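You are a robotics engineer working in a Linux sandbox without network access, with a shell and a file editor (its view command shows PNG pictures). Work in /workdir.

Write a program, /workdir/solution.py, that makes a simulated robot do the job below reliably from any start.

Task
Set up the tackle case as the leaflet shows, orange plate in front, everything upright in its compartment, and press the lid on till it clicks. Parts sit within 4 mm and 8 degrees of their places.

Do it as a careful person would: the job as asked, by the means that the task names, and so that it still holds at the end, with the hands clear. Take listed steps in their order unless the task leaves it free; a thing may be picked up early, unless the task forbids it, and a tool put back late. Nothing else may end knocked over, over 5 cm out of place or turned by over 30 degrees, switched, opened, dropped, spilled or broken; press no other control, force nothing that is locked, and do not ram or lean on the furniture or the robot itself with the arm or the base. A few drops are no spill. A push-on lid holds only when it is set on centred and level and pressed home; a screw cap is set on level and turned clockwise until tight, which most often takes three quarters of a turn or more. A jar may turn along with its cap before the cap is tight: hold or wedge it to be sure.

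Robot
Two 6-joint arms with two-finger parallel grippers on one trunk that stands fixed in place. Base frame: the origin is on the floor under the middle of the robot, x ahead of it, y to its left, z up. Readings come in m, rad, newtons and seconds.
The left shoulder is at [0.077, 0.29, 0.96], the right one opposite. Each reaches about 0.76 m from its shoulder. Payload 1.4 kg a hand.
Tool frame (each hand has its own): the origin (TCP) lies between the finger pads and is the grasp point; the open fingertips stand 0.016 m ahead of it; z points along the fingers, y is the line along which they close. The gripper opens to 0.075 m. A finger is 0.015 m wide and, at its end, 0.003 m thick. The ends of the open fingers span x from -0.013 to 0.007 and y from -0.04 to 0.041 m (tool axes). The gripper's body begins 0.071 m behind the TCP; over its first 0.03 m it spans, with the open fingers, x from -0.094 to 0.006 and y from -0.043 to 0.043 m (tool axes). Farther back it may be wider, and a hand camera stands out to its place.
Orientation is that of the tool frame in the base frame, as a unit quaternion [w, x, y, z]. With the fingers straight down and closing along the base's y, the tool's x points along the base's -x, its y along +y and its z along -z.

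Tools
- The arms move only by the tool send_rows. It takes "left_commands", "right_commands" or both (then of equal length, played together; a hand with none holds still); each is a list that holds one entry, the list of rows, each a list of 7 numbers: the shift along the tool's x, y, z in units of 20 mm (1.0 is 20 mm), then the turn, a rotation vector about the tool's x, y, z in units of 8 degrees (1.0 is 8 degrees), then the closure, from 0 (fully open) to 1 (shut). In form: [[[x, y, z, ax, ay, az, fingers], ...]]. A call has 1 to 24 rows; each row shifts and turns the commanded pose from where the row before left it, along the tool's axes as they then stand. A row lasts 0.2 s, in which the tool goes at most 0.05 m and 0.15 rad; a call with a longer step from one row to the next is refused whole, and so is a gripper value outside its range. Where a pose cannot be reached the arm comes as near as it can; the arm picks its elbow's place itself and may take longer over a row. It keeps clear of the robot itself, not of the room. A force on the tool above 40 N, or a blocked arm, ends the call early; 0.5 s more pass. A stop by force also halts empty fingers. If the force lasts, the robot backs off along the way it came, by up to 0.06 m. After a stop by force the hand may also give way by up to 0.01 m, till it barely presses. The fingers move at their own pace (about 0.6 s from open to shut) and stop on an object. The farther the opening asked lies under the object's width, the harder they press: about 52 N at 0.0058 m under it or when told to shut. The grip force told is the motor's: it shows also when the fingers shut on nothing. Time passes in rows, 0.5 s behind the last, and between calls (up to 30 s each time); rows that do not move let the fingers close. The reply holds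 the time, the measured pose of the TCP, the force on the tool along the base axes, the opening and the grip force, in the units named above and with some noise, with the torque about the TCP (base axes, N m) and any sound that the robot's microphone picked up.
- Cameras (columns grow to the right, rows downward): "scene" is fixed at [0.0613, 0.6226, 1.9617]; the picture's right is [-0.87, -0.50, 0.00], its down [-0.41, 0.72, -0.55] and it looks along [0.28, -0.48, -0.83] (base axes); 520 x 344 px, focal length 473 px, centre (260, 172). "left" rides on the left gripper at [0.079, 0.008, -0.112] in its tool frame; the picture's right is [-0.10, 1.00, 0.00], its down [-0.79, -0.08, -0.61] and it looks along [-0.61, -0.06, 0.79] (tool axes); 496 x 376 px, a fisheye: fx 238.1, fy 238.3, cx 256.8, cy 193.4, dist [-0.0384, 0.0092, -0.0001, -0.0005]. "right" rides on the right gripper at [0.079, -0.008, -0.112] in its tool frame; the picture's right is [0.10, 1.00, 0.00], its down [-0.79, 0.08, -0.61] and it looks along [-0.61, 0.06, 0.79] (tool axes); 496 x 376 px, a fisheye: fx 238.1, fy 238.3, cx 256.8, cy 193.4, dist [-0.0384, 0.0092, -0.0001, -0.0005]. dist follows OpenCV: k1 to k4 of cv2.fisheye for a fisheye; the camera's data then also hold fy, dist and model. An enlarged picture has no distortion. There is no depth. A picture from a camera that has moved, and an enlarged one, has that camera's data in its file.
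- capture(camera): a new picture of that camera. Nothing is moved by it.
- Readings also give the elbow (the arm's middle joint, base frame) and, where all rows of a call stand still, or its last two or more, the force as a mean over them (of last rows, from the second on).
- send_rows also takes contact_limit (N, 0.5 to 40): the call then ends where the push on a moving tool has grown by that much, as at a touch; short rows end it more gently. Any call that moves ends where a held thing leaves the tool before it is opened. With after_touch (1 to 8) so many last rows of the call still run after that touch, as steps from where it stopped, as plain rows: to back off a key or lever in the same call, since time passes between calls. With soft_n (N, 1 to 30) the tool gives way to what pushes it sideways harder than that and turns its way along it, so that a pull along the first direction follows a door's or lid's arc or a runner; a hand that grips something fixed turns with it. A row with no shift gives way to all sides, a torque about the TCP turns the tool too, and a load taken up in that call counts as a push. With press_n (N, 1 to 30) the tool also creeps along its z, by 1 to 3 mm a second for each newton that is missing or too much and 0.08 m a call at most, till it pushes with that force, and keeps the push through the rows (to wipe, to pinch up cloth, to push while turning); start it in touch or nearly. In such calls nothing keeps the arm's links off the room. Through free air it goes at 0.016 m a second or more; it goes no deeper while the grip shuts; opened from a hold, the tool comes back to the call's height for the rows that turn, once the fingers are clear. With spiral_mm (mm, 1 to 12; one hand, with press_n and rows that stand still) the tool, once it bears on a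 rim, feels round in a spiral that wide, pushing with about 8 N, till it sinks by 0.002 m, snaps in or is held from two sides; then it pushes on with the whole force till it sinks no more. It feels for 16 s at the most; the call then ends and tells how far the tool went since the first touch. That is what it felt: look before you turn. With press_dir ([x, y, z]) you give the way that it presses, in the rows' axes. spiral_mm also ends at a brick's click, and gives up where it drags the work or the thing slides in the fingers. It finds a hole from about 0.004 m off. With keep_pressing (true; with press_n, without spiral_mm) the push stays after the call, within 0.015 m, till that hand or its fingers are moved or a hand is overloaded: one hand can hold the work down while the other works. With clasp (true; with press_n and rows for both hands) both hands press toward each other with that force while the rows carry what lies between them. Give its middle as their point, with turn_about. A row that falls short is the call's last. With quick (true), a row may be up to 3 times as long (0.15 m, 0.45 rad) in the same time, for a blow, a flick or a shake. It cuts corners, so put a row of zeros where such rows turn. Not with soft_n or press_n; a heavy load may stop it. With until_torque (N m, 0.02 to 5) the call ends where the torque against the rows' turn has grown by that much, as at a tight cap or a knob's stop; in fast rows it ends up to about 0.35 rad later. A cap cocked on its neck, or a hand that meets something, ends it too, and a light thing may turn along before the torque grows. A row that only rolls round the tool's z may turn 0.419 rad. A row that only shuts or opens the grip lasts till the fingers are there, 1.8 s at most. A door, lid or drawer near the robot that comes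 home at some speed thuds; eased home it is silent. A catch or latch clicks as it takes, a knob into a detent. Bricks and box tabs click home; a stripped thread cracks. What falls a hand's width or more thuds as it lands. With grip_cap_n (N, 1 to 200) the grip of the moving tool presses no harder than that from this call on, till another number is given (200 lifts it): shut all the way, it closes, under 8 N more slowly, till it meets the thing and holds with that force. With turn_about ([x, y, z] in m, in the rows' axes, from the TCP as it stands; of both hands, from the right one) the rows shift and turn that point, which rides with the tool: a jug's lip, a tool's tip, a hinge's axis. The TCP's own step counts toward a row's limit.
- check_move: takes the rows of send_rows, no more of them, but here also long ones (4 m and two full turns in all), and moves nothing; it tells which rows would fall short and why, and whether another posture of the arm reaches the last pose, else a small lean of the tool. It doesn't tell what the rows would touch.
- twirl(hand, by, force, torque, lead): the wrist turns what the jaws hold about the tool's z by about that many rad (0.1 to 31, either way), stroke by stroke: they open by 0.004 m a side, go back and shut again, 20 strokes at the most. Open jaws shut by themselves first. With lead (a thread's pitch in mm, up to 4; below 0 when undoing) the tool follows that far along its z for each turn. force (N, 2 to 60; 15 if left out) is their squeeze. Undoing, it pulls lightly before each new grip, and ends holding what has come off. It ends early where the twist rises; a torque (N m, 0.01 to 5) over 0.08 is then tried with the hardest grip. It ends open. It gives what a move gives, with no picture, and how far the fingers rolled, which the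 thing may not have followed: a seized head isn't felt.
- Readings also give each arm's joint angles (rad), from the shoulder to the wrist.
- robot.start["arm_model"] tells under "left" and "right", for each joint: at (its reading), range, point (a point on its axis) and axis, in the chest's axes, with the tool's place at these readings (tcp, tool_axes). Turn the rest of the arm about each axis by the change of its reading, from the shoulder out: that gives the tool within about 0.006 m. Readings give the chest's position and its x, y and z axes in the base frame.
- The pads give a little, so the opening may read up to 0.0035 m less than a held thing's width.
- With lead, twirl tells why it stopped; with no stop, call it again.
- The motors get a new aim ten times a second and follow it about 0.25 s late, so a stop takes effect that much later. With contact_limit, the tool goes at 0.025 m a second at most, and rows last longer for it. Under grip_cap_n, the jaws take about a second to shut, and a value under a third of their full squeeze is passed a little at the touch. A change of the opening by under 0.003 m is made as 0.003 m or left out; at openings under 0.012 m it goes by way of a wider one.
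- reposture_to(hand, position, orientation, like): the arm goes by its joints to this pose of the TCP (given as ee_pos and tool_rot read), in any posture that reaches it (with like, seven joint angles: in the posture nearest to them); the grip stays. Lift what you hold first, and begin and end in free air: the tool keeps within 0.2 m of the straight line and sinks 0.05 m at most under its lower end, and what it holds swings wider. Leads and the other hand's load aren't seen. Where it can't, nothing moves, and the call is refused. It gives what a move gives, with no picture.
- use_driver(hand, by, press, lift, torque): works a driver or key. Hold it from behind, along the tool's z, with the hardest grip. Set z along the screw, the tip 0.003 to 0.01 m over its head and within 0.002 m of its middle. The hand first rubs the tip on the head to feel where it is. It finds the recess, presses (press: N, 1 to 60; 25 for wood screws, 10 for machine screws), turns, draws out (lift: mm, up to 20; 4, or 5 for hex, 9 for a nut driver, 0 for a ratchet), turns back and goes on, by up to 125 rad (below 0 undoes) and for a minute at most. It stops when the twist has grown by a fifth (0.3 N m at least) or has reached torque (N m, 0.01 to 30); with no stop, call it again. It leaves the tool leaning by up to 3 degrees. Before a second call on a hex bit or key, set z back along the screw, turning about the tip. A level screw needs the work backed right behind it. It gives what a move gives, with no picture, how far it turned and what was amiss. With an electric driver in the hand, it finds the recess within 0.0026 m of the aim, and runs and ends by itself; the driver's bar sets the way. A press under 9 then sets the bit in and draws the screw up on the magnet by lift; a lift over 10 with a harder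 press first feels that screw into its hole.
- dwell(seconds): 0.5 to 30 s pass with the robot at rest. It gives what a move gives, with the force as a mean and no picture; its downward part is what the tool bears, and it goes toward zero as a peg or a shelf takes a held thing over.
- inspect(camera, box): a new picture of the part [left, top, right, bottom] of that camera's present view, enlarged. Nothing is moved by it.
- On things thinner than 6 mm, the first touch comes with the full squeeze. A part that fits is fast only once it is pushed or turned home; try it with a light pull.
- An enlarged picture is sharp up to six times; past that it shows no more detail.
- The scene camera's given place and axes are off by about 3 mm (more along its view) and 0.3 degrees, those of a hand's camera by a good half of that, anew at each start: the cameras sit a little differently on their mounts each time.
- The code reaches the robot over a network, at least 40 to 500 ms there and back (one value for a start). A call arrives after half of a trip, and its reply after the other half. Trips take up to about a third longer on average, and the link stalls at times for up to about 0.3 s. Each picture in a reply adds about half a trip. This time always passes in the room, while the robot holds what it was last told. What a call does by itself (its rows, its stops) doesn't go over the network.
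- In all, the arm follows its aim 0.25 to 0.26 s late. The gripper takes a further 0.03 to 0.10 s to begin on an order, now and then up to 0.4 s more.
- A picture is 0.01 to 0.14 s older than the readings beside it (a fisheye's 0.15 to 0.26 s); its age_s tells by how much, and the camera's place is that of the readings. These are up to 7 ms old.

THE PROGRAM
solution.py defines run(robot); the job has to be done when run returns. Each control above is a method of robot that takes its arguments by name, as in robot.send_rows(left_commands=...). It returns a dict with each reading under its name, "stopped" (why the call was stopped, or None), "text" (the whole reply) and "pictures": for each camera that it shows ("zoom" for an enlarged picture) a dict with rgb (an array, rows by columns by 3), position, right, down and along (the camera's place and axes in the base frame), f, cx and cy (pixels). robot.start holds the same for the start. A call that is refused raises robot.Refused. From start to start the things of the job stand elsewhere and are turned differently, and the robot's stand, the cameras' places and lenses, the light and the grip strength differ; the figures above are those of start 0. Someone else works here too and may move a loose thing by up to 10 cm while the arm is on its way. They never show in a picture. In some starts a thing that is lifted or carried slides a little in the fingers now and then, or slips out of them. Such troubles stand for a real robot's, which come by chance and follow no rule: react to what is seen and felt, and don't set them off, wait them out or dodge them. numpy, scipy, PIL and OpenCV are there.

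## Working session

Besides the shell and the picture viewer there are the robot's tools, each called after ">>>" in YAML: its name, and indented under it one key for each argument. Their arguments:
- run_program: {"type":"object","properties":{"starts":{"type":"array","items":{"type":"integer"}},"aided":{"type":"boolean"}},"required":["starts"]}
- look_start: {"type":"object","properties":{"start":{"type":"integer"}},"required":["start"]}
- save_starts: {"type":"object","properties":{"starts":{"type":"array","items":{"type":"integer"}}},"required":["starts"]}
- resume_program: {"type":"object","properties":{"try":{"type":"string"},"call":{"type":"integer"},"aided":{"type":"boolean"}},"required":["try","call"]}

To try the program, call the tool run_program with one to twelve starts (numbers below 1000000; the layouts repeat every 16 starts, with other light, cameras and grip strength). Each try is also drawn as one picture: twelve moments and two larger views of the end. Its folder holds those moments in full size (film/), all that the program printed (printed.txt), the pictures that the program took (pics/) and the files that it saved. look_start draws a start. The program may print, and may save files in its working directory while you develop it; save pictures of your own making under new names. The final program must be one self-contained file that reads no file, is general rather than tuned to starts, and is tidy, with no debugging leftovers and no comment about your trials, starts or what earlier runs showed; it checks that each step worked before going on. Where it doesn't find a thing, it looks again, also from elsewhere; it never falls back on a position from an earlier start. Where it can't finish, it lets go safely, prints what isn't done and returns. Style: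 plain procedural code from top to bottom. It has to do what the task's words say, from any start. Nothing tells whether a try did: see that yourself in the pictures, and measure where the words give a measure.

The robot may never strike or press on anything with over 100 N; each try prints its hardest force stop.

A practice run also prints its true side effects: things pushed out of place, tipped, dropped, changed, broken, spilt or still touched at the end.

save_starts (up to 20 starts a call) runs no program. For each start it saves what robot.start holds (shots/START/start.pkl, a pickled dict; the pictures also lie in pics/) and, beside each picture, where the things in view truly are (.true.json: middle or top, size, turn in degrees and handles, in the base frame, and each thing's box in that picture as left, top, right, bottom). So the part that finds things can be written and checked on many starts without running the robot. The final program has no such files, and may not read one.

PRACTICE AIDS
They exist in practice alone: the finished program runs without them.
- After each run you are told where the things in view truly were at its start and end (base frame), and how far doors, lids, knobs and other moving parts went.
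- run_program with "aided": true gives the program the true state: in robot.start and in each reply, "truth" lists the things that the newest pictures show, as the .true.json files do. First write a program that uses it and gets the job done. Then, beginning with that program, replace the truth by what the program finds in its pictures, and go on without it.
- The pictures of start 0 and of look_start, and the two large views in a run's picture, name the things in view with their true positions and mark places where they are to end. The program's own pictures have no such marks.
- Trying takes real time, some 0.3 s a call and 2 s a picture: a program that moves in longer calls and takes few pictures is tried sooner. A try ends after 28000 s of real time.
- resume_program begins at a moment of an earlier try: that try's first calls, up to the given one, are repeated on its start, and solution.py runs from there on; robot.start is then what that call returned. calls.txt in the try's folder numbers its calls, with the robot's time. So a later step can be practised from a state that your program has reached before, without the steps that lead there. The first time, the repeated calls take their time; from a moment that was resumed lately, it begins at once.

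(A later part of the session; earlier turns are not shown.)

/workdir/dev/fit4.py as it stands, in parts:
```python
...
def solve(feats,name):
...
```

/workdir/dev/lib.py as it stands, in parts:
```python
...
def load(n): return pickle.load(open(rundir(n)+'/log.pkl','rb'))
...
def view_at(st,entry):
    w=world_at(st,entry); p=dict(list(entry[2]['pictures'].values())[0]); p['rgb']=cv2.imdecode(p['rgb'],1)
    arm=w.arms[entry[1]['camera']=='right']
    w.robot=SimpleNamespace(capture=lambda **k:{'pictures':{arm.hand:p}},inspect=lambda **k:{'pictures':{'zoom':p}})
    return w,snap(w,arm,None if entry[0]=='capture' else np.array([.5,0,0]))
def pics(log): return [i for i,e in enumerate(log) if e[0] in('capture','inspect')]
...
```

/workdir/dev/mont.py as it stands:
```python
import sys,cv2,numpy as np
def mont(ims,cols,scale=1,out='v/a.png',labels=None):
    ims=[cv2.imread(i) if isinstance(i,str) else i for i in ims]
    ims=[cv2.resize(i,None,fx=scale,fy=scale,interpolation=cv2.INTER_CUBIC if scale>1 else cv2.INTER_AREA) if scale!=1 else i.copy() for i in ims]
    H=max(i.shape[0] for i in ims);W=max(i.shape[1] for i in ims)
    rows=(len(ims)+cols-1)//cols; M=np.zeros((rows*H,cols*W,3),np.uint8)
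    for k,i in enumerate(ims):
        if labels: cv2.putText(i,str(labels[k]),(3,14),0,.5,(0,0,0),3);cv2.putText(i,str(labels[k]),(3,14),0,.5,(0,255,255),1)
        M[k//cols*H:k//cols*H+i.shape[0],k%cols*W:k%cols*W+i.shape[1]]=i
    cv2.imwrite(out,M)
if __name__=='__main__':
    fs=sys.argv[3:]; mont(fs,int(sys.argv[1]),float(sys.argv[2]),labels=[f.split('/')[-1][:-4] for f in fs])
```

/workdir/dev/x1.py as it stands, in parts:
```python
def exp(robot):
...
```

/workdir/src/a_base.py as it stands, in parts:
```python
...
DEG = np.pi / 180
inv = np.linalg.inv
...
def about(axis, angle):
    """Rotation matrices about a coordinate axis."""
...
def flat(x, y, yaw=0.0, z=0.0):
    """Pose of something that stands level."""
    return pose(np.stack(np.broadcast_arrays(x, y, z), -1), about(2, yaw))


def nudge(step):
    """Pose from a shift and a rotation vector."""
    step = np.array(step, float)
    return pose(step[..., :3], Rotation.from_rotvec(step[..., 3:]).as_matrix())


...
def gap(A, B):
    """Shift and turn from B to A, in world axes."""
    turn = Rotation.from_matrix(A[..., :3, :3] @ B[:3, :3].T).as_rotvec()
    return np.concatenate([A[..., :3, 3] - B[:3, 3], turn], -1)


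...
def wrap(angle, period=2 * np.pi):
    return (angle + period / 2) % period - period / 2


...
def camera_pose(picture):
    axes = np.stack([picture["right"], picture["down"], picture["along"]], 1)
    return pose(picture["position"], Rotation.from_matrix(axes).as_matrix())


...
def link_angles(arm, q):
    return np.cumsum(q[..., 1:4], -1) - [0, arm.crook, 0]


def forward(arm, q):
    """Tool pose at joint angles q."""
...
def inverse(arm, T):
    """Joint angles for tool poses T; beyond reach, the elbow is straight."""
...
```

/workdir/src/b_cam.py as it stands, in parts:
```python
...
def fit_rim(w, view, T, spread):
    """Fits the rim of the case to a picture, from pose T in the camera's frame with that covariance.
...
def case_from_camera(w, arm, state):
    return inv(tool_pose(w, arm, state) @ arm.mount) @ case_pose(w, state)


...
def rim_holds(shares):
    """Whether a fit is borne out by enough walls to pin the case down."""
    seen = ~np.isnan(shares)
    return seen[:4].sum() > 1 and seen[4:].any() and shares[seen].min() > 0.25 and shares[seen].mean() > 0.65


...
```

View /workdir/v/a.png

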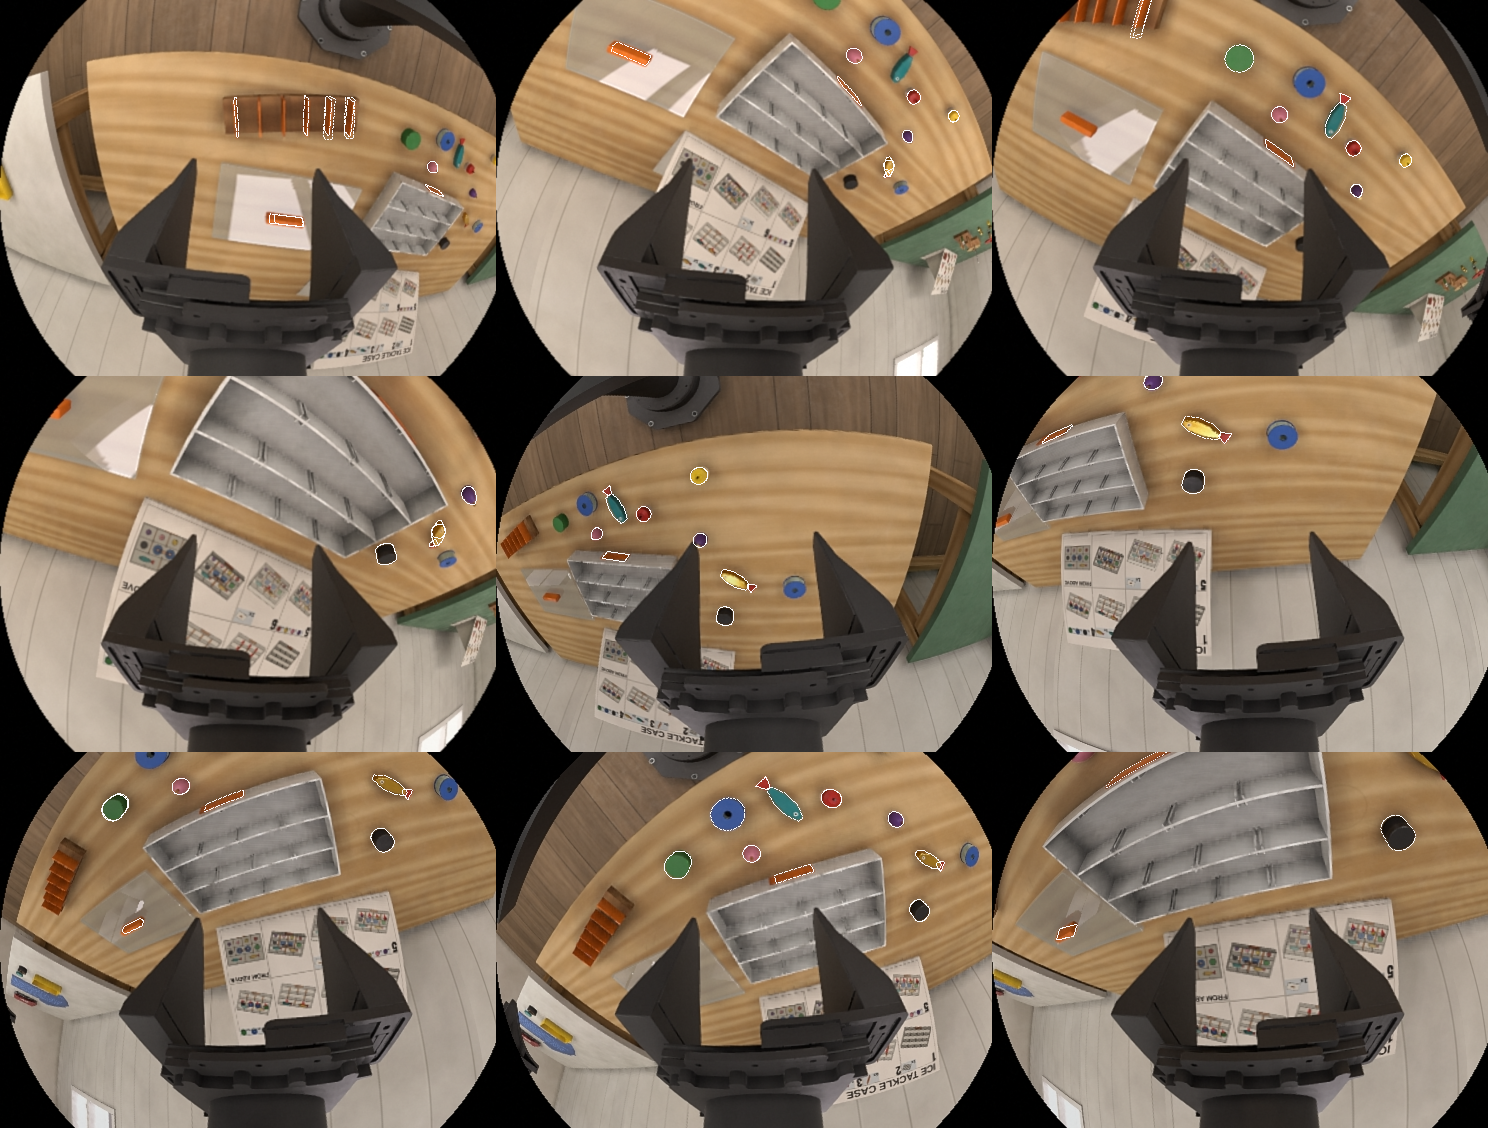

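>>> run_program:
  starts: [32,33,34,35,36,37,38,39,40,41,42,43]

```text
start 32: the program ran to its end; ended at 63 s after 35 calls; force stops 0; side effects: none; picture: runs/014_start32/film.png
truly, at the start (base frame, m): tackle case middle [0.569, -0.122, 0.761], turned -84.0 degrees; divider middle [0.369, -0.329, 0.766], turned -89.0 degrees; divider middle [0.37, -0.365, 0.766], turned -89.0 degrees; divider middle [0.37, -0.401, 0.766], turned -89.0 degrees; divider middle [0.371, -0.437, 0.766], turned -89.0 degrees; divider middle [0.371, -0.473, 0.766], turned -89.0 degrees; divider middle [0.372, -0.509, 0.766], turned -89.0 degrees; gold jigging lure middle [0.381, 0.325, 0.748], turned 135.0 degrees; teal jigging lure middle [0.329, -0.002, 0.748], turned -88.0 degrees; green bait pot middle [0.472, 0.097, 0.752], turned 74.0 degrees; blue line spool middle [0.506, 0.224, 0.749], turned 178.0 degrees; blue line spool middle [0.414, -0.159, 0.749], turned -84.0 degrees; black bait pot middle [0.435, 0.166, 0.752], turned -60.0 degrees; red bobber middle [0.326, -0.161, 0.757], turned -110.0 degrees; yellow bobber middle [0.612, 0.193, 0.757], turned 51.0 degrees; pink depth weight middle [0.636, 0.101, 0.755], turned 165.0 degrees
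truly, at the end (base frame, m): tackle case middle [0.569, -0.122, 0.761], turned -84.0 degrees; divider middle [0.369, -0.329, 0.766], turned -89.0 degrees; divider middle [0.37, -0.365, 0.766], turned -89.0 degrees; divider middle [0.37, -0.401, 0.766], turned -89.0 degrees; divider middle [0.371, -0.437, 0.766], turned -89.0 degrees; divider middle [0.371, -0.473, 0.766], turned -89.0 degrees; divider middle [0.372, -0.509, 0.766], turned -89.0 degrees; gold jigging lure middle [0.381, 0.325, 0.748], turned 135.0 degrees; teal jigging lure middle [0.329, -0.002, 0.748], turned -88.0 degrees; green bait pot middle [0.472, 0.097, 0.752], turned 74.0 degrees; blue line spool middle [0.506, 0.224, 0.749], turned 178.0 degrees; blue line spool middle [0.414, -0.159, 0.749], turned -84.0 degrees; black bait pot middle [0.435, 0.166, 0.752], turned -60.0 degrees; red bobber middle [0.326, -0.161, 0.757], turned -110.0 degrees; yellow bobber middle [0.612, 0.193, 0.757], turned 51.0 degrees; pink depth weight middle [0.636, 0.101, 0.755], turned 165.0 degrees
[1, 1, 1, 2, 3, 4, 1] [ 0.558 -0.134  0.076] [1, 5, 1, 5, 3, 2, 0] [ 0.566 -0.12   0.104]

start 33: the program ran to its end; ended at 61 s after 35 calls; force stops 0; side effects: none; picture: runs/014_start33/film.png
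truly, at the start (base frame, m): tackle case middle [0.56, 0.048, 0.761], turned -99.0 degrees; divider middle [0.351, -0.227, 0.766], turned -81.0 degrees; divider middle [0.357, -0.262, 0.766], turned -81.0 degrees; divider middle [0.362, -0.298, 0.766], turned -81.0 degrees; divider middle [0.368, -0.333, 0.766], turned -81.0 degrees; divider middle [0.374, -0.369, 0.766], turned -81.0 degrees; divider middle [0.38, -0.404, 0.766], turned -81.0 degrees; gold jigging lure middle [0.557, 0.316, 0.748], turned -128.0 degrees; teal jigging lure middle [0.362, 0.104, 0.748], turned 16.0 degrees; green bait pot middle [0.365, -0.073, 0.752], turned 54.0 degrees; blue line spool middle [0.581, 0.428, 0.749], turned -115.0 degrees; blue line spool middle [0.343, 0.032, 0.749], turned -170.0 degrees; black bait pot middle [0.656, 0.272, 0.752], turned -35.0 degrees; red bobber middle [0.387, 0.167, 0.757], turned -113.0 degrees; yellow bobber middle [0.337, 0.284, 0.757], turned -26.0 degrees; pink depth weight middle [0.413, 0.027, 0.755], turned 9.0 degrees
truly, at the end (base frame, m): tackle case middle [0.56, 0.048, 0.761], turned -99.0 degrees; divider middle [0.351, -0.227, 0.766], turned -81.0 degrees; divider middle [0.357, -0.262, 0.766], turned -81.0 degrees; divider middle [0.362, -0.298, 0.766], turned -81.0 degrees; divider middle [0.368, -0.333, 0.766], turned -81.0 degrees; divider middle [0.374, -0.369, 0.766], turned -81.0 degrees; divider middle [0.38, -0.404, 0.766], turned -81.0 degrees; gold jigging lure middle [0.557, 0.316, 0.748], turned -128.0 degrees; teal jigging lure middle [0.362, 0.104, 0.748], turned 16.0 degrees; green bait pot middle [0.365, -0.073, 0.752], turned 54.0 degrees; blue line spool middle [0.581, 0.428, 0.749], turned -115.0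 degrees; blue line spool middle [0.343, 0.032, 0.749], turned -170.0 degrees; black bait pot middle [0.656, 0.272, 0.752], turned -35.0 degrees; red bobber middle [0.387, 0.167, 0.757], turned -113.0 degrees; yellow bobber middle [0.337, 0.284, 0.757], turned -26.0 degrees; pink depth weight middle [0.413, 0.027, 0.755], turned 9.0 degrees
[1, 10, 5, 6, 4, 6, 1] [ 0.534  0.046 -0.158] [1, 1, 1, 0, 1, 1, 0] [ 0.541  0.044 -0.157]

start 34: the program ran to its end; ended at 59 s after 35 calls; force stops 0; side effects: none; picture: runs/014_start34/film.png
truly, at the start (base frame, m): tackle case middle [0.616, 0.066, 0.761], turned 79.0 degrees; divider middle [0.381, -0.216, 0.766], turned -91.0 degrees; divider middle [0.381, -0.252, 0.766], turned -91.0 degrees; divider middle [0.381, -0.288, 0.766], turned -91.0 degrees; divider middle [0.381, -0.324, 0.766], turned -91.0 degrees; divider middle [0.38, -0.36, 0.766], turned -91.0 degrees; divider middle [0.38, -0.396, 0.766], turned -91.0 degrees; gold jigging lure middle [0.385, 0.222, 0.748], turned 55.0 degrees; teal jigging lure middle [0.596, 0.436, 0.748], turned 96.0 degrees; green bait pot middle [0.508, 0.334, 0.752], turned 43.0 degrees; blue line spool middle [0.595, 0.349, 0.749], turned -36.0 degrees; blue line spool middle [0.443, -0.081, 0.749], turned -113.0 degrees; black bait pot middle [0.42, 0.314, 0.752], turned 3.0 degrees; red bobber middle [0.397, 0.059, 0.757], turned -71.0 degrees; yellow bobber middle [0.454, 0.215, 0.757], turned 148.0 degrees; pink depth weight middle [0.773, 0.246, 0.755], turned -65.0 degrees
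truly, at the end (base frame, m): tackle case middle [0.616, 0.066, 0.761], turned 79.0 degrees; divider middle [0.381, -0.216, 0.766], turned -91.0 degrees; divider middle [0.381, -0.252, 0.766], turned -91.0 degrees; divider middle [0.381, -0.288, 0.766], turned -91.0 degrees; divider middle [0.381, -0.324, 0.766], turned -91.0 degrees; divider middle [0.38, -0.36, 0.766], turned -91.0 degrees; divider middle [0.38, -0.396, 0.766], turned -91.0 degrees; gold jigging lure middle [0.385, 0.222, 0.748], turned 55.0 degrees; teal jigging lure middle [0.596, 0.436, 0.748], turned 96.0 degrees; green bait pot middle [0.508, 0.334, 0.752], turned 43.0 degrees; blue line spool middle [0.595, 0.349, 0.749], turned -36.0 degrees; blue line spool middle [0.443, -0.081, 0.749], turned -113.0 degrees; black bait pot middle [0.42, 0.314, 0.752], turned 3.0 degrees; red bobber middle [0.397, 0.059, 0.757], turned -71.0 degrees; yellow bobber middle [0.454, 0.215, 0.757], turned 148.0 degrees; pink depth weight middle [0.773, 0.246, 0.755], turned -65.0 degrees
[1, 2, 2, 4, 7, 3, 0] [ 0.608  0.062 -0.196] [1, 1, 1, 11, 3, 3, 1] [ 0.614  0.084 -0.165]

start 35: the program ran to its end; ended at 75 s after 35 calls; force stops 0; side effects: none; picture: runs/014_start35/film.png
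truly, at the start (base frame, m): tackle case middle [0.569, -0.124, 0.761], turned -87.0 degrees; divider middle [0.337, -0.305, 0.766], turned -76.0 degrees; divider middle [0.346, -0.34, 0.766], turned -76.0 degrees; divider middle [0.355, -0.375, 0.766], turned -76.0 degrees; divider middle [0.364, -0.41, 0.766], turned -76.0 degrees; divider middle [0.372, -0.445, 0.766], turned -76.0 degrees; divider middle [0.381, -0.48, 0.766], turned -76.0 degrees; gold jigging lure middle [0.404, -0.073, 0.748], turned 125.0 degrees; teal jigging lure middle [0.347, 0.108, 0.748], turned 177.0 degrees; green bait pot middle [0.424, 0.009, 0.752], turned -102.0 degrees; blue line spool middle [0.551, 0.256, 0.749], turned 94.0 degrees; blue line spool middle [0.412, -0.172, 0.749], turned -170.0 degrees; black bait pot middle [0.311, 0.184, 0.752], turned -89.0 degrees; red bobber middle [0.617, 0.09, 0.757], turned -150.0 degrees; yellow bobber middle [0.515, 0.127, 0.757], turned -99.0 degrees; pink depth weight middle [0.709, 0.181, 0.755], turned 81.0 degrees
truly, at the end (base frame, m): tackle case middle [0.569, -0.124, 0.761], turned -87.0 degrees; divider middle [0.337, -0.305, 0.766], turned -76.0 degrees; divider middle [0.346, -0.34, 0.766], turned -76.0 degrees; divider middle [0.355, -0.375, 0.766], turned -76.0 degrees; divider middle [0.364, -0.41, 0.766], turned -76.0 degrees; divider middle [0.372, -0.445, 0.766], turned -76.0 degrees; divider middle [0.381, -0.48, 0.766], turned -76.0 degrees; gold jigging lure middle [0.404, -0.073, 0.748], turned 125.0 degrees; teal jigging lure middle [0.347, 0.108, 0.748], turned 177.0 degrees; green bait pot middle [0.424, 0.009, 0.752], turned -102.0 degrees; blue line spool middle [0.551, 0.256, 0.749], turned 94.0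 degrees; blue line spool middle [0.412, -0.172, 0.749], turned -170.0 degrees; black bait pot middle [0.311, 0.184, 0.752], turned -89.0 degrees; red bobber middle [0.617, 0.09, 0.757], turned -150.0 degrees; yellow bobber middle [0.515, 0.127, 0.757], turned -99.0 degrees; pink depth weight middle [0.709, 0.181, 0.755], turned 81.0 degrees
[1, 2, 3, 1, 2, 2, 0] [ 0.571 -0.126  0.05 ] [1, 0, 1, 4, 3, 1, 0] [ 0.556 -0.123  0.059]

start 36: the program ran to its end; ended at 62 s after 35 calls; force stops 0; side effects: none; picture: runs/014_start36/film.png
truly, at the start (base frame, m): tackle case middle [0.607, 0.048, 0.761], turned -89.0 degrees; divider middle [0.463, -0.227, 0.766], turned -88.0 degrees; divider middle [0.464, -0.263, 0.766], turned -88.0 degrees; divider middle [0.465, -0.299, 0.766], turned -88.0 degrees; divider middle [0.467, -0.335, 0.766], turned -88.0 degrees; divider middle [0.468, -0.371, 0.766], turned -88.0 degrees; divider middle [0.469, -0.407, 0.766], turned -88.0 degrees; gold jigging lure middle [0.692, 0.258, 0.748], turned 73.0 degrees; teal jigging lure middle [0.471, 0.366, 0.748], turned -129.0 degrees; green bait pot middle [0.435, 0.211, 0.752], turned 50.0 degrees; blue line spool middle [0.708, 0.486, 0.749], turned 67.0 degrees; blue line spool middle [0.435, -0.095, 0.749], turned 62.0 degrees; black bait pot middle [0.782, 0.318, 0.752], turned 156.0 degrees; red bobber middle [0.54, 0.265, 0.757], turned -66.0 degrees; yellow bobber middle [0.756, 0.389, 0.757], turned 6.0 degrees; pink depth weight middle [0.553, 0.338, 0.755], turned -39.0 degrees
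truly, at the end (base frame, m): tackle case middle [0.607, 0.048, 0.761], turned -89.0 degrees; divider middle [0.463, -0.227, 0.766], turned -88.0 degrees; divider middle [0.464, -0.263, 0.766], turned -88.0 degrees; divider middle [0.465, -0.299, 0.766], turned -88.0 degrees; divider middle [0.467, -0.335, 0.766], turned -88.0 degrees; divider middle [0.468, -0.371, 0.766], turned -88.0 degrees; divider middle [0.469, -0.407, 0.766], turned -88.0 degrees; gold jigging lure middle [0.692, 0.258, 0.748], turned 73.0 degrees; teal jigging lure middle [0.471, 0.366, 0.748], turned -129.0 degrees; green bait pot middle [0.435, 0.211, 0.752], turned 50.0 degrees; blue line spool middle [0.708, 0.486, 0.749], turned 67.0 degrees; blue line spool middle [0.435, -0.095, 0.749], turned 62.0 degrees; black bait pot middle [0.782, 0.318, 0.752], turned 156.0 degrees; red bobber middle [0.54, 0.265, 0.757], turned -66.0 degrees; yellow bobber middle [0.756, 0.389, 0.757], turned 6.0 degrees; pink depth weight middle [0.553, 0.338, 0.755], turned -39.0 degrees
[1, 4, 7, 7, 4, 3, 0] [0.592 0.055 0.041] [1, 0, 2, 3, 1, 3, 0] [0.596 0.049 0.029]

start 37: the program ran to its end; ended at 66 s after 35 calls; force stops 0; side effects: none; picture: runs/014_start37/film.png
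truly, at the start (base frame, m): tackle case middle [0.55, -0.027, 0.761], turned -93.0 degrees; divider middle [0.37, -0.3, 0.766], turned -90.0 degrees; divider middle [0.37, -0.336, 0.766], turned -90.0 degrees; divider middle [0.37, -0.372, 0.766], turned -90.0 degrees; divider middle [0.37, -0.408, 0.766], turned -90.0 degrees; divider middle [0.37, -0.444, 0.766], turned -90.0 degrees; divider middle [0.37, -0.48, 0.766], turned -90.0 degrees; gold jigging lure middle [0.732, 0.192, 0.748], turned 174.0 degrees; teal jigging lure middle [0.373, 0.132, 0.748], turned -150.0 degrees; green bait pot middle [0.4, 0.018, 0.752], turned -116.0 degrees; blue line spool middle [0.43, 0.359, 0.749], turned -168.0 degrees; blue line spool middle [0.362, -0.198, 0.749], turned -180.0 degrees; black bait pot middle [0.518, 0.335, 0.752], turned -29.0 degrees; red bobber middle [0.308, -0.359, 0.757], turned 5.0 degrees; yellow bobber middle [0.551, 0.241, 0.757], turned -88.0 degrees; pink depth weight middle [0.607, 0.185, 0.755], turned 61.0 degrees
truly, at the end (base frame, m): tackle case middle [0.55, -0.027, 0.761], turned -93.0 degrees; divider middle [0.37, -0.3, 0.766], turned -90.0 degrees; divider middle [0.37, -0.336, 0.766], turned -90.0 degrees; divider middle [0.37, -0.372, 0.766], turned -90.0 degrees; divider middle [0.37, -0.408, 0.766], turned -90.0 degrees; divider middle [0.37, -0.444, 0.766], turned -90.0 degrees; divider middle [0.37, -0.48, 0.766], turned -90.0 degrees; gold jigging lure middle [0.732, 0.192, 0.748], turned 174.0 degrees; teal jigging lure middle [0.373, 0.132, 0.748], turned -150.0 degrees; green bait pot middle [0.4, 0.018, 0.752], turned -116.0 degrees; blue line spool middle [0.43, 0.359, 0.749], turned -168.0 degrees; blue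 line spool middle [0.362, -0.198, 0.749], turned -180.0 degrees; black bait pot middle [0.518, 0.335, 0.752], turned -29.0 degrees; red bobber middle [0.308, -0.359, 0.757], turned 5.0 degrees; yellow bobber middle [0.551, 0.241, 0.757], turned -88.0 degrees; pink depth weight middle [0.607, 0.185, 0.755], turned 61.0 degrees
[1, 2, 5, 2, 2, 6, 1] [ 0.535 -0.027 -0.065] [1, 2, 2, 1, 4, 0, 2] [ 0.543 -0.022 -0.055]

start 38: the program ran to its end; ended at 72 s after 35 calls; force stops 0; side effects: none; picture: runs/014_start38/film.png
truly, at the start (base frame, m): tackle case middle [0.544, -0.104, 0.761], turned -90.0 degrees; divider middle [0.345, -0.329, 0.766], turned -84.0 degrees; divider middle [0.348, -0.365, 0.766], turned -84.0 degrees; divider middle [0.352, -0.401, 0.766], turned -84.0 degrees; divider middle [0.356, -0.437, 0.766], turned -84.0 degrees; divider middle [0.359, -0.472, 0.766], turned -84.0 degrees; divider middle [0.363, -0.508, 0.766], turned -84.0 degrees; gold jigging lure middle [0.581, 0.333, 0.748], turned 44.0 degrees; teal jigging lure middle [0.399, -0.065, 0.748], turned 83.0 degrees; green bait pot middle [0.59, 0.155, 0.752], turned -113.0 degrees; blue line spool middle [0.414, 0.18, 0.749], turned 137.0 degrees; blue line spool middle [0.31, -0.238, 0.749], turned 169.0 degrees; black bait pot middle [0.406, -0.179, 0.752], turned -73.0 degrees; red bobber middle [0.366, 0.11, 0.757], turned -96.0 degrees; yellow bobber middle [0.393, 0.042, 0.757], turned -89.0 degrees; pink depth weight middle [0.734, 0.142, 0.755], turned -55.0 degrees
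truly, at the end (base frame, m): tackle case middle [0.544, -0.104, 0.761], turned -90.0 degrees; divider middle [0.345, -0.329, 0.766], turned -84.0 degrees; divider middle [0.348, -0.365, 0.766], turned -84.0 degrees; divider middle [0.352, -0.401, 0.766], turned -84.0 degrees; divider middle [0.356, -0.437, 0.766], turned -84.0 degrees; divider middle [0.359, -0.472, 0.766], turned -84.0 degrees; divider middle [0.363, -0.508, 0.766], turned -84.0 degrees; gold jigging lure middle [0.581, 0.333, 0.748], turned 44.0 degrees; teal jigging lure middle [0.399, -0.065, 0.748], turned 83.0 degrees; green bait pot middle [0.59, 0.155, 0.752], turned -113.0 degrees; blue line spool middle [0.414, 0.18, 0.749], turned 137.0 degrees; blue line spool middle [0.31, -0.238, 0.749], turned 169.0 degrees; black bait pot middle [0.406, -0.179, 0.752], turned -73.0 degrees; red bobber middle [0.366, 0.11, 0.757], turned -96.0 degrees; yellow bobber middle [0.393, 0.042, 0.757], turned -89.0 degrees; pink depth weight middle [0.734, 0.142, 0.755], turned -55.0 degrees
[1, 2, 5, 1, 4, 2, 1] [ 0.54  -0.11  -0.021] [1, 1, 3, 1, 3, 0, 0] [ 0.544 -0.109 -0.008]

start 39: the program ran to its end; ended at 59 s after 35 calls; force stops 0; side effects: none; picture: runs/014_start39/film.png
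truly, at the start (base frame, m): tackle case middle [0.662, 0.055, 0.761], turned -91.0 degrees; divider middle [0.492, -0.081, 0.766], turned -93.0 degrees; divider middle [0.49, -0.117, 0.766], turned -93.0 degrees; divider middle [0.488, -0.153, 0.766], turned -93.0 degrees; divider middle [0.486, -0.189, 0.766], turned -93.0 degrees; divider middle [0.484, -0.225, 0.766], turned -93.0 degrees; divider middle [0.482, -0.26, 0.766], turned -93.0 degrees; gold jigging lure middle [0.649, 0.415, 0.748], turned -112.0 degrees; teal jigging lure middle [0.491, 0.403, 0.748], turned -75.0 degrees; green bait pot middle [0.468, 0.246, 0.752], turned -30.0 degrees; blue line spool middle [0.644, 0.301, 0.749], turned -180.0 degrees; blue line spool middle [0.474, 0.18, 0.749], turned 92.0 degrees; black bait pot middle [0.426, 0.101, 0.752], turned -119.0 degrees; red bobber middle [0.531, 0.048, 0.757], turned -87.0 degrees; yellow bobber middle [0.473, 0.021, 0.757], turned 137.0 degrees; pink depth weight middle [0.757, 0.36, 0.755], turned -11.0 degrees
truly, at the end (base frame, m): tackle case middle [0.662, 0.055, 0.761], turned -91.0 degrees; divider middle [0.492, -0.081, 0.766], turned -93.0 degrees; divider middle [0.49, -0.117, 0.766], turned -93.0 degrees; divider middle [0.488, -0.153, 0.766], turned -93.0 degrees; divider middle [0.486, -0.189, 0.766], turned -93.0 degrees; divider middle [0.484, -0.225, 0.766], turned -93.0 degrees; divider middle [0.482, -0.26, 0.766], turned -93.0 degrees; gold jigging lure middle [0.649, 0.415, 0.748], turned -112.0 degrees; teal jigging lure middle [0.491, 0.403, 0.748], turned -75.0 degrees; green bait pot middle [0.468, 0.246, 0.752], turned -30.0 degrees; blue line spool middle [0.644, 0.301, 0.749], turned -180.0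 degrees; blue line spool middle [0.474, 0.18, 0.749], turned 92.0 degrees; black bait pot middle [0.426, 0.101, 0.752], turned -119.0 degrees; red bobber middle [0.531, 0.048, 0.757], turned -87.0 degrees; yellow bobber middle [0.473, 0.021, 0.757], turned 137.0 degrees; pink depth weight middle [0.757, 0.36, 0.755], turned -11.0 degrees
[1, 1, 2, 1, 2, 2, 2] [ 0.659  0.047 -0.02 ] [1, 2, 0, 0, 1, 2, 1] [ 0.655  0.054 -0.01 ]

start 40: the program ran to its end; ended at 60 s after 35 calls; force stops 0; side effects: none; picture: runs/014_start40/film.png
truly, at the start (base frame, m): tackle case middle [0.574, 0.047, 0.761], turned -86.0 degrees; divider middle [0.423, -0.224, 0.766], turned -90.0 degrees; divider middle [0.423, -0.26, 0.766], turned -90.0 degrees; divider middle [0.422, -0.296, 0.766], turned -90.0 degrees; divider middle [0.422, -0.332, 0.766], turned -90.0 degrees; divider middle [0.422, -0.368, 0.766], turned -90.0 degrees; divider middle [0.422, -0.404, 0.766], turned -90.0 degrees; gold jigging lure middle [0.726, 0.476, 0.748], turned 139.0 degrees; teal jigging lure middle [0.387, 0.245, 0.748], turned 72.0 degrees; green bait pot middle [0.42, 0.076, 0.752], turned 112.0 degrees; blue line spool middle [0.699, 0.288, 0.749], turned 148.0 degrees; blue line spool middle [0.422, -0.069, 0.749], turned 157.0 degrees; black bait pot middle [0.503, 0.402, 0.752], turned -4.0 degrees; red bobber middle [0.445, -0.162, 0.757], turned -60.0 degrees; yellow bobber middle [0.427, 0.367, 0.757], turned -153.0 degrees; pink depth weight middle [0.716, 0.153, 0.755], turned 18.0 degrees
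truly, at the end (base frame, m): tackle case middle [0.574, 0.047, 0.761], turned -86.0 degrees; divider middle [0.423, -0.224, 0.766], turned -90.0 degrees; divider middle [0.423, -0.26, 0.766], turned -90.0 degrees; divider middle [0.422, -0.296, 0.766], turned -90.0 degrees; divider middle [0.422, -0.332, 0.766], turned -90.0 degrees; divider middle [0.422, -0.368, 0.766], turned -90.0 degrees; divider middle [0.422, -0.404, 0.766], turned -90.0 degrees; gold jigging lure middle [0.726, 0.476, 0.748], turned 139.0 degrees; teal jigging lure middle [0.387, 0.245, 0.748], turned 72.0 degrees; green bait pot middle [0.42, 0.076, 0.752], turned 112.0 degrees; blue line spool middle [0.699, 0.288, 0.749], turned 148.0 degrees; blue line spool middle [0.422, -0.069, 0.749], turned 157.0 degrees; black bait pot middle [0.503, 0.402, 0.752], turned -4.0 degrees; red bobber middle [0.445, -0.162, 0.757], turned -60.0 degrees; yellow bobber middle [0.427, 0.367, 0.757], turned -153.0 degrees; pink depth weight middle [0.716, 0.153, 0.755], turned 18.0 degrees
[1, 3, 1, 3, 6, 1, 0] [0.572 0.046 0.06 ] [1, 1, 4, 2, 1, 2, 1] [0.575 0.038 0.061]

start 41: the program ran to its end; ended at 67 s after 35 calls; force stops 0; side effects: none; picture: runs/014_start41/film.png
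truly, at the start (base frame, m): tackle case middle [0.563, -0.063, 0.761], turned 98.0 degrees; divider middle [0.428, -0.272, 0.766], turned -94.0 degrees; divider middle [0.425, -0.308, 0.766], turned -94.0 degrees; divider middle [0.422, -0.344, 0.766], turned -94.0 degrees; divider middle [0.42, -0.38, 0.766], turned -94.0 degrees; divider middle [0.417, -0.416, 0.766], turned -94.0 degrees; divider middle [0.414, -0.452, 0.766], turned -94.0 degrees; gold jigging lure middle [0.729, 0.24, 0.748], turned -27.0 degrees; teal jigging lure middle [0.612, 0.133, 0.748], turned 178.0 degrees; green bait pot middle [0.581, 0.321, 0.752], turned 98.0 degrees; blue line spool middle [0.444, 0.367, 0.749], turned 95.0 degrees; blue line spool middle [0.387, -0.121, 0.749], turned 88.0 degrees; black bait pot middle [0.595, 0.201, 0.752], turned 66.0 degrees; red bobber middle [0.384, -0.008, 0.757], turned 1.0 degrees; yellow bobber middle [0.503, 0.212, 0.757], turned 87.0 degrees; pink depth weight middle [0.453, 0.144, 0.755], turned 19.0 degrees
truly, at the end (base frame, m): tackle case middle [0.563, -0.063, 0.761], turned 98.0 degrees; divider middle [0.428, -0.272, 0.766], turned -94.0 degrees; divider middle [0.425, -0.308, 0.766], turned -94.0 degrees; divider middle [0.422, -0.344, 0.766], turned -94.0 degrees; divider middle [0.42, -0.38, 0.766], turned -94.0 degrees; divider middle [0.417, -0.416, 0.766], turned -94.0 degrees; divider middle [0.414, -0.452, 0.766], turned -94.0 degrees; gold jigging lure middle [0.729, 0.24, 0.748], turned -27.0 degrees; teal jigging lure middle [0.612, 0.133, 0.748], turned 178.0 degrees; green bait pot middle [0.581, 0.321, 0.752], turned 98.0 degrees; blue line spool middle [0.444, 0.367, 0.749], turned 95.0 degrees;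 blue line spool middle [0.387, -0.121, 0.749], turned 88.0 degrees; black bait pot middle [0.595, 0.201, 0.752], turned 66.0 degrees; red bobber middle [0.384, -0.008, 0.757], turned 1.0 degrees; yellow bobber middle [0.503, 0.212, 0.757], turned 87.0 degrees; pink depth weight middle [0.453, 0.144, 0.755], turned 19.0 degrees
[1, 0, 3, 4, 3, 3, 1] [ 0.545 -0.057  0.144] [1, 1, 3, 6, 3, 4, 0] [ 0.552 -0.066  0.139]

start 42: the program ran to its end; ended at 70 s after 35 calls; force stops 0; side effects: none; picture: runs/014_start42/film.png
truly, at the start (base frame, m): tackle case middle [0.573, -0.01, 0.761], turned -83.0 degrees; divider middle [0.38, -0.18, 0.766], turned -86.0 degrees; divider middle [0.382, -0.216, 0.766], turned -86.0 degrees; divider middle [0.384, -0.252, 0.766], turned -86.0 degrees; divider middle [0.387, -0.288, 0.766], turned -86.0 degrees; divider middle [0.389, -0.324, 0.766], turned -86.0 degrees; divider middle [0.392, -0.36, 0.766], turned -86.0 degrees; gold jigging lure middle [0.454, 0.419, 0.748], turned -89.0 degrees; teal jigging lure middle [0.647, 0.286, 0.748], turned -85.0 degrees; green bait pot middle [0.391, 0.175, 0.752], turned 57.0 degrees; blue line spool middle [0.513, 0.348, 0.749], turned -23.0 degrees; blue line spool middle [0.412, -0.014, 0.749], turned 86.0 degrees; black bait pot middle [0.39, 0.078, 0.752], turned -172.0 degrees; red bobber middle [0.511, 0.189, 0.757], turned 62.0 degrees; yellow bobber middle [0.459, 0.245, 0.757], turned -88.0 degrees; pink depth weight middle [0.595, 0.26, 0.755], turned 11.0 degrees
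truly, at the end (base frame, m): tackle case middle [0.573, -0.01, 0.761], turned -83.0 degrees; divider middle [0.38, -0.18, 0.766], turned -86.0 degrees; divider middle [0.382, -0.216, 0.766], turned -86.0 degrees; divider middle [0.384, -0.252, 0.766], turned -86.0 degrees; divider middle [0.387, -0.288, 0.766], turned -86.0 degrees; divider middle [0.389, -0.324, 0.766], turned -86.0 degrees; divider middle [0.392, -0.36, 0.766], turned -86.0 degrees; gold jigging lure middle [0.454, 0.419, 0.748], turned -89.0 degrees; teal jigging lure middle [0.647, 0.286, 0.748], turned -85.0 degrees; green bait pot middle [0.391, 0.175, 0.752], turned 57.0 degrees; blue line spool middle [0.513, 0.348, 0.749], turned -23.0 degrees; blue line spool middle [0.412, -0.014, 0.749], turned 86.0 degrees; black bait pot middle [0.39, 0.078, 0.752], turned -172.0 degrees; red bobber middle [0.511, 0.189, 0.757], turned 62.0 degrees; yellow bobber middle [0.459, 0.245, 0.757], turned -88.0 degrees; pink depth weight middle [0.595, 0.26, 0.755], turned 11.0 degrees
[1, 1, 5, 2, 2, 3, 0] [ 0.56  -0.007  0.119] [1, 1, 1, 2, 0, 2, 1] [ 0.594 -0.002  0.12 ]

start 43: the program ran to its end; ended at 61 s after 35 calls; force stops 0; side effects: none; picture: runs/014_start43/film.png
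truly, at the start (base frame, m): tackle case middle [0.545, -0.062, 0.761], turned -88.0 degrees; divider middle [0.341, -0.348, 0.766], turned -77.0 degrees; divider middle [0.349, -0.383, 0.766], turned -77.0 degrees; divider middle [0.358, -0.418, 0.766], turned -77.0 degrees; divider middle [0.366, -0.453, 0.766], turned -77.0 degrees; divider middle [0.375, -0.488, 0.766], turned -77.0 degrees; divider middle [0.383, -0.523, 0.766], turned -77.0 degrees; gold jigging lure middle [0.336, -0.022, 0.748], turned -79.0 degrees; teal jigging lure middle [0.354, 0.104, 0.748], turned -1.0 degrees; green bait pot middle [0.486, -0.274, 0.752], turned 0.0 degrees; blue line spool middle [0.384, 0.232, 0.749], turned -10.0 degrees; blue line spool middle [0.316, -0.175, 0.749], turned 78.0 degrees; black bait pot middle [0.615, 0.146, 0.752], turned 119.0 degrees; red bobber middle [0.413, -0.25, 0.757], turned -20.0 degrees; yellow bobber middle [0.414, 0.353, 0.757], turned -155.0 degrees; pink depth weight middle [0.394, -0.139, 0.755], turned -16.0 degrees
truly, at the end (base frame, m): tackle case middle [0.545, -0.062, 0.761], turned -88.0 degrees; divider middle [0.341, -0.348, 0.766], turned -77.0 degrees; divider middle [0.349, -0.383, 0.766], turned -77.0 degrees; divider middle [0.358, -0.418, 0.766], turned -77.0 degrees; divider middle [0.366, -0.453, 0.766], turned -77.0 degrees; divider middle [0.375, -0.488, 0.766], turned -77.0 degrees; divider middle [0.383, -0.523, 0.766], turned -77.0 degrees; gold jigging lure middle [0.336, -0.022, 0.748], turned -79.0 degrees; teal jigging lure middle [0.354, 0.104, 0.748], turned -1.0 degrees; green bait pot middle [0.486, -0.274, 0.752], turned 0.0 degrees; blue line spool middle [0.384, 0.232, 0.749], turned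 -10.0 degrees; blue line spool middle [0.316, -0.175, 0.749], turned 78.0 degrees; black bait pot middle [0.615, 0.146, 0.752], turned 119.0 degrees; red bobber middle [0.413, -0.25, 0.757], turned -20.0 degrees; yellow bobber middle [0.414, 0.353, 0.757], turned -155.0 degrees; pink depth weight middle [0.394, -0.139, 0.755], turned -16.0 degrees
[1, 1, 3, 1, 1, 1, 0] [ 0.547 -0.068  0.022] [1, 3, 0, 3, 4, 1, 0] [ 0.549 -0.058  0.037]
```

```bash
cd /workdir; cat >> dev/lib.py <<'E'
def logs(n): return [(int(d.split('start')[1]),*pickle.load(open(d+'/log.pkl','rb'))) for d in sorted(glob.glob(f'/workdir/runs/{int(n):03d}_*'))]
def truth(s): return json.load(open(glob.glob(f'/workdir/shots/{s%16}/pics/*scene*.true.json')[0]))['things']
E
cat > dev/k1.py <<'E'
from lib import *
data=[]
for s,st,log in logs(14)+logs(13):
    c=truth(s)[0]; C=flat(*c['centre'][:2],wrap((c['yaw']+90)*DEG,np.pi),.74); rows=[]
    for i in pics(log):
        if log[i][0]!='capture' or (s==17 and i==16): continue
        w,v=view_at(st,log[i]); a=v.arm
        if i+1<len(log): w.state=log[i+1][3]['state'].copy()
        T,inf,sh=fit_rim(w,v,case_from_camera(w,a,w.state),np.diag(np.repeat([.003,.006] if s!=17 else [.008,.03],3))**2)
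        if not rim_holds(sh): continue
        read=camera_pose(v.lens)@inv(a.told_mount); q=inverse(a,read)
        true=C@inv(T)@inv(a.told_mount)
        e=gap(true,read)
        J=np.stack([gap(C@inv(T@nudge(1e-6*d))@inv(a.told_mount),true)/1e-6 for d in np.eye(6)],1)
        rows.append(dict(arm=a,q=q,way=a.way,lag=a.aim-a.q,e=e,N=J@inv(inf+np.eye(6))@J.T,read=read,C=C))
    data.append(rows)
    if s<35:
        for r in rows: print(s,r['arm'].hand[0],r['q'].round(1),r['way'].astype(int),(r['e']*1000).round(0),(np.sqrt(np.diag(r['N']))*1000).round(1)[[0,2,4]])
pickle.dump(data,open('dev/kin.pkl','wb'))
E
python3 dev/k1.py | head -28
cat > dev/k2.py <<'E'
from lib import *
data=pickle.load(open(sys.argv[1] if len(sys.argv)>1 else 'dev/kin.pkl','rb'))
def feats(r):
    a,q=r['arm'],r['q']; T=r['read']; p=T[:3,3]; R=T[:3,:3]
    J=gap(forward(a,q+1e-6*np.eye(6)),forward(a,q)).T/1e-6
    com=p-R[:,2]*.11-R[:,0]*.044
    tau=np.array([-(J[2,i]+np.cross(J[3:,i],com-p)[2]) for i in range(6)])
    ang=link_angles(a,q); lev=np.cumsum((np.sin(ang)*a.links)[::-1])[::-1]
    def rot(ax,c): return np.r_[np.cross(ax,p-c),ax]
    az=about(2,q[0])
    F={'off':J,'back':J*r['way'],'backlag':J*np.tanh(r['lag']/.004),'lag':J*r['lag']/.01,'sag':(J*tau)[:,1:5],'sag0':J[:,1:4]*lev,'gain':J*(q-[0,.6,1.2,1,0,0]),
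       'sin2':np.hstack([J*np.sin(2*q),J*np.cos(2*q)]),'shift':np.eye(6)[:,:3],'tilt':np.stack([rot(e,a.base) for e in np.eye(3)[:2]],1),
       'mount':np.kron(np.eye(2),R)[:,:3],'mountr':np.stack([rot(R@e,p+R@a.told_mount[:3,3]) for e in np.eye(3)],1),
       'links':np.stack([np.r_[az@[np.sin(t),0,np.cos(t)],0,0,0] for t in ang],1),
       'skew':np.stack([rot(az@about(1,t)@e,a.base+az@[np.sin(ang[:k])@a.links[:k],0,np.cos(ang[:k])@a.links[:k]]) for k,t in enumerate(ang) for e in np.eye(3)[[0,2]]],1)}
    return F,np.stack([np.eye(6)[0]*.0003,np.eye(6)[1]*.0003,rot([0,0,1],r['C'][:3,3])*.005],1),np.stack([np.eye(6)[0],np.eye(6)[1],np.eye(6)[2],rot([0,0,1],np.zeros(3))*2],1),J
Ks=[];names=None
for rows in data:
    f=[feats(r) for r in rows]; same=np.kron(np.array([[a['arm'].hand==b['arm'].hand for b in rows] for a in rows]),np.ones((6,6)))
    K={k:(lambda M:M@M.T*same)(np.vstack([x[0][k] for x in f])) for k in f[0][0]}
    M=np.vstack([x[2] for x in f]); K['common']=M@M.T
    from scipy.linalg import block_diag
    K['nq']=block_diag(*[x[3]@x[3].T for x in f]); K['np']=np.diag(np.tile([1.,1,1,0,0,0],len(f))); K['nr']=np.diag(np.tile([0.,0,0,1,1,1],len(f))); N=block_diag(*[r['N'] for r in rows]); K['fit']=N*1e6
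    M=np.vstack([x[1] for x in f]); Ks.append((np.array(list(K.values())),M@M.T+N*.1,np.hstack([r['e'] for r in rows]))); names=list(K)
def nll(x):
    s=np.exp(2*x); t=0; g=np.zeros(len(x))
    for K,K0,y in Ks:
        A=K0+np.tensordot(s,K,1); Ai=inv(A); al=Ai@y; t+=.5*(y@al+np.linalg.slogdet(A)[1]); g+=s*np.tensordot(K,Ai-np.outer(al,al),2)
    return t,g
r=optimize.minimize(nll,np.full(len(names),np.log(.003)),jac=True,method='L-BFGS-B',bounds=[(-11,0)]*len(names)); print(r.fun,{n:round(float(np.exp(x)*1000),2) for n,x in zip(names,r.x)})
s=np.exp(2*r.x)
for key in('off','back','sag','sag0','gain','shift','links','backlag'):
    E=[]
    for rows,(K,K0,y) in zip(data,Ks):
        al=np.linalg.solve(K0+np.tensordot(s,K,1),y).reshape(-1,6)
        for h in('left','right'): E.append(sum(feats(r)[0][key].T@x for r,x in zip(rows,al) if r['arm'].hand==h)*s[names.index(key)]*1000)
    print(key,np.mean(E,0).round(1),np.std(E,0).round(1))
E
python3 dev/k2.py
```

```text
32 r [0.5 0.7 0.9 1.3 0.  0.1] [ 1  1 -1  1 -1 -1] [  1.  -9.   1. -50.  44.  -7.] [0.4 0.4 2.1]
32 r [ 0.3  0.5  1.5  0.8 -0.2 -0.6] [-1 -1  1 -1 -1 -1] [ -1.  -4.  -2. -45.  58.  -6.] [0.2 0.5 2.3]
32 r [0.4 0.6 1.5 0.7 0.2 0.7] [ 1 -1  1 -1  1  1] [ -3.  -6.  -4. -43.  41.  -7.] [0.2 0.3 1.7]
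32 r [ 0.2  0.5  1.5  0.4 -0.1 -0.1] [-1 -1  1 -1 -1 -1] [ -1.  -3. -10. -28.  61. -12.] [0.4 0.3 1.8]
32 r [0.6 0.3 1.6 1.  0.  0.1] [ 1 -1  1  1  1  1] [  0. -11.   0. -52.  27.  -4.] [0.3 0.6 2. ]
32 r [-0.1  0.5  1.1  1.2 -0.1 -0.2] [-1  1 -1  1 -1 -1] [ -1.   3.  -4. -17.  60.  -2.] [0.5 1.2 2.7]
32 r [-0.4 -0.1  1.9  1.1 -0.1 -0.3] [-1 -1  1  1 -1 -1] [ -3.   3.  -0. -11.  55.  -2.] [ 3.4  4.8 13.2]
32 l [-0.5  0.7  0.9  1.3 -0.  -0.1] [-1  1 -1  1  1  1] [  1.   1.  -2.  28. -13. -35.] [0.6 1.3 3.7]
32 l [-0.6  0.8  0.9  1.   0.1  0.2] [-1  1 -1 -1  1  1] [  1.   2.  -2.  29. -18. -31.] [0.3 0.6 2.9]
32 l [-0.7  0.9  0.9  1.1 -0.3 -0.9] [-1 -1  1 -1 -1 -1] [ -2.  -1.   1.  39.   4. -34.] [0.2 0.6 2.1]
32 l [-0.6  0.8  0.9  0.7 -0.1 -0.2] [ 1 -1  1 -1  1  1] [ -3.  -1.  -4.  39.  -8. -29.] [0.3 0.4 2.2]
32 l [-0.6  0.3  1.6  1.1 -0.  -0.2] [-1 -1  1  1  1  1] [  2.   3.   1.  26. -13. -39.] [ 1.1  5.9 13.6]
32 l [0.2 0.5 1.1 1.2 0.1 0.1] [ 1  1 -1  1  1  1] [  1.  -3.  -2.  27.   9. -42.] [1.1 1.7 4.3]
32 l [ 0.4 -0.1  1.9  1.1  0.1  0.3] [ 1 -1  1  1  1  1] [ -2.  -0.   0.  24.   7. -42.] [2.2 3.2 4.3]
33 r [0.5 0.7 0.9 1.3 0.  0.1] [ 1  1 -1  1 -1 -1] [  3. -13.  -9. -67.  77.  37.] [0.5 1.  3.5]
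33 r [ 0.6  0.8  0.9  0.9 -0.1 -0.2] [ 1  1 -1 -1 -1 -1] [  4. -18. -14. -80.  66.  32.] [0.3 0.4 2.6]
33 r [0.7 0.8 1.  1.  0.3 1. ] [ 1 -1  1 -1  1  1] [  3. -15. -13. -96.  71.  34.] [0.2 0.3 1.6]
33 r [0.6 0.7 1.1 0.6 0.1 0.2] [-1 -1  1 -1 -1 -1] [  3. -12. -22. -85.  73.  34.] [0.3 0.4 2.2]
33 r [0.6 0.3 1.6 1.  0.  0.2] [ 1 -1  1  1 -1 -1] [  4. -15.  -7. -79.  67.  38.] [0.6 2.7 6.1]
33 r [-0.2  0.5  1.1  1.2 -0.1 -0.1] [-1  1 -1  1 -1 -1] [ -0.   8. -13.  -0.  97.  38.] [1.  1.1 4.4]
33 r [-0.4 -0.1  1.8  1.1 -0.1 -0.3] [-1 -1  1  1 -1 -1] [ 1. 13. -9. 25. 90. 40.] [1.4 2.4 3.9]
33 l [-0.5  0.7  0.9  1.3 -0.  -0.1] [-1  1 -1  1  1  1] [  3.  10.  -5.  34.  78. -13.] [0.4 0.5 2. ]
33 l [-0.4  0.6  1.3  0.8  0.1  0.4] [ 1 -1  1 -1  1  1] [  1.   7.  -9.  26.  78. -20.] [0.2 0.4 1.9]
33 l [-0.6  0.7  1.3  0.9 -0.3 -0.8] [-1 -1  1 -1 -1 -1] [  2.  12.  -9.  42.  75. -18.] [0.2 0.2 1.5]
33 l [-0.4  0.5  1.4  0.4 -0.1 -0.1] [ 1 -1  1 -1  1  1] [  3.   7. -15.  29.  81. -30.] [0.5 0.3 1.8]
33 l [-0.6  0.2  1.6  1.  -0.  -0.1] [-1 -1  1  1  1 -1] [  3.  12.  -4.  38.  68. -13.] [0.5 0.7 2. ]
33 l [0.1 0.5 1.1 1.2 0.  0.1] [ 1  1 -1  1  1  1] [  3.  -3.  -6. -25.  80. -24.] [0.7 1.4 2.9]
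33 l [ 0.4 -0.1  1.9  1.1  0.   0.3] [ 1 -1  1  1  1  1] [  2.  -6.  -2. -40.  61. -19.] [2.1 2.6 2.6]
-5808.5422672502045 {'off': 26.58, 'back': 1.5, 'backlag': 0.02, 'lag': 0.02, 'sag': 34.82, 'sag0': 0.1, 'gain': 1.29, 'sin2': 0.02, 'shift': 2.71, 'tilt': 6.63, 'mount': 1.72, 'mountr': 2.01, 'links': 1.78, 'skew': 0.02, 'common': 8.03, 'nq': 0.02, 'np': 0.35, 'nr': 0.02, 'fit': 1.07}
off [-7.4 -6.3  8.7 16.   4.7  5.1] [15.1 12.8 10.1 35.7 18.4 36.6]
back [-2.5 -0.2 -0.7 -0.8 -0.2 -0.9] [0.4 0.4 0.6 0.6 0.8 0.5]
sag [26.7 16.6 27.   2.9] [11.8  7.9  9.1  6.1]
sag0 [0. 0. 0.] [0. 0. 0.]
gain [-0.2  0.2 -0.4 -0.2 -0.1 -0.6] [0.4 0.2 0.2 0.2 0.2 0.7]
shift [ 0.5 -0.   0.2] [1.4 1.9 0.5]
links [-0.9 -0.2 -0.3] [1.6 1.1 0.7]
backlag [-0. -0. -0. -0. -0. -0.] [0. 0. 0. 0. 0. 0.]
```

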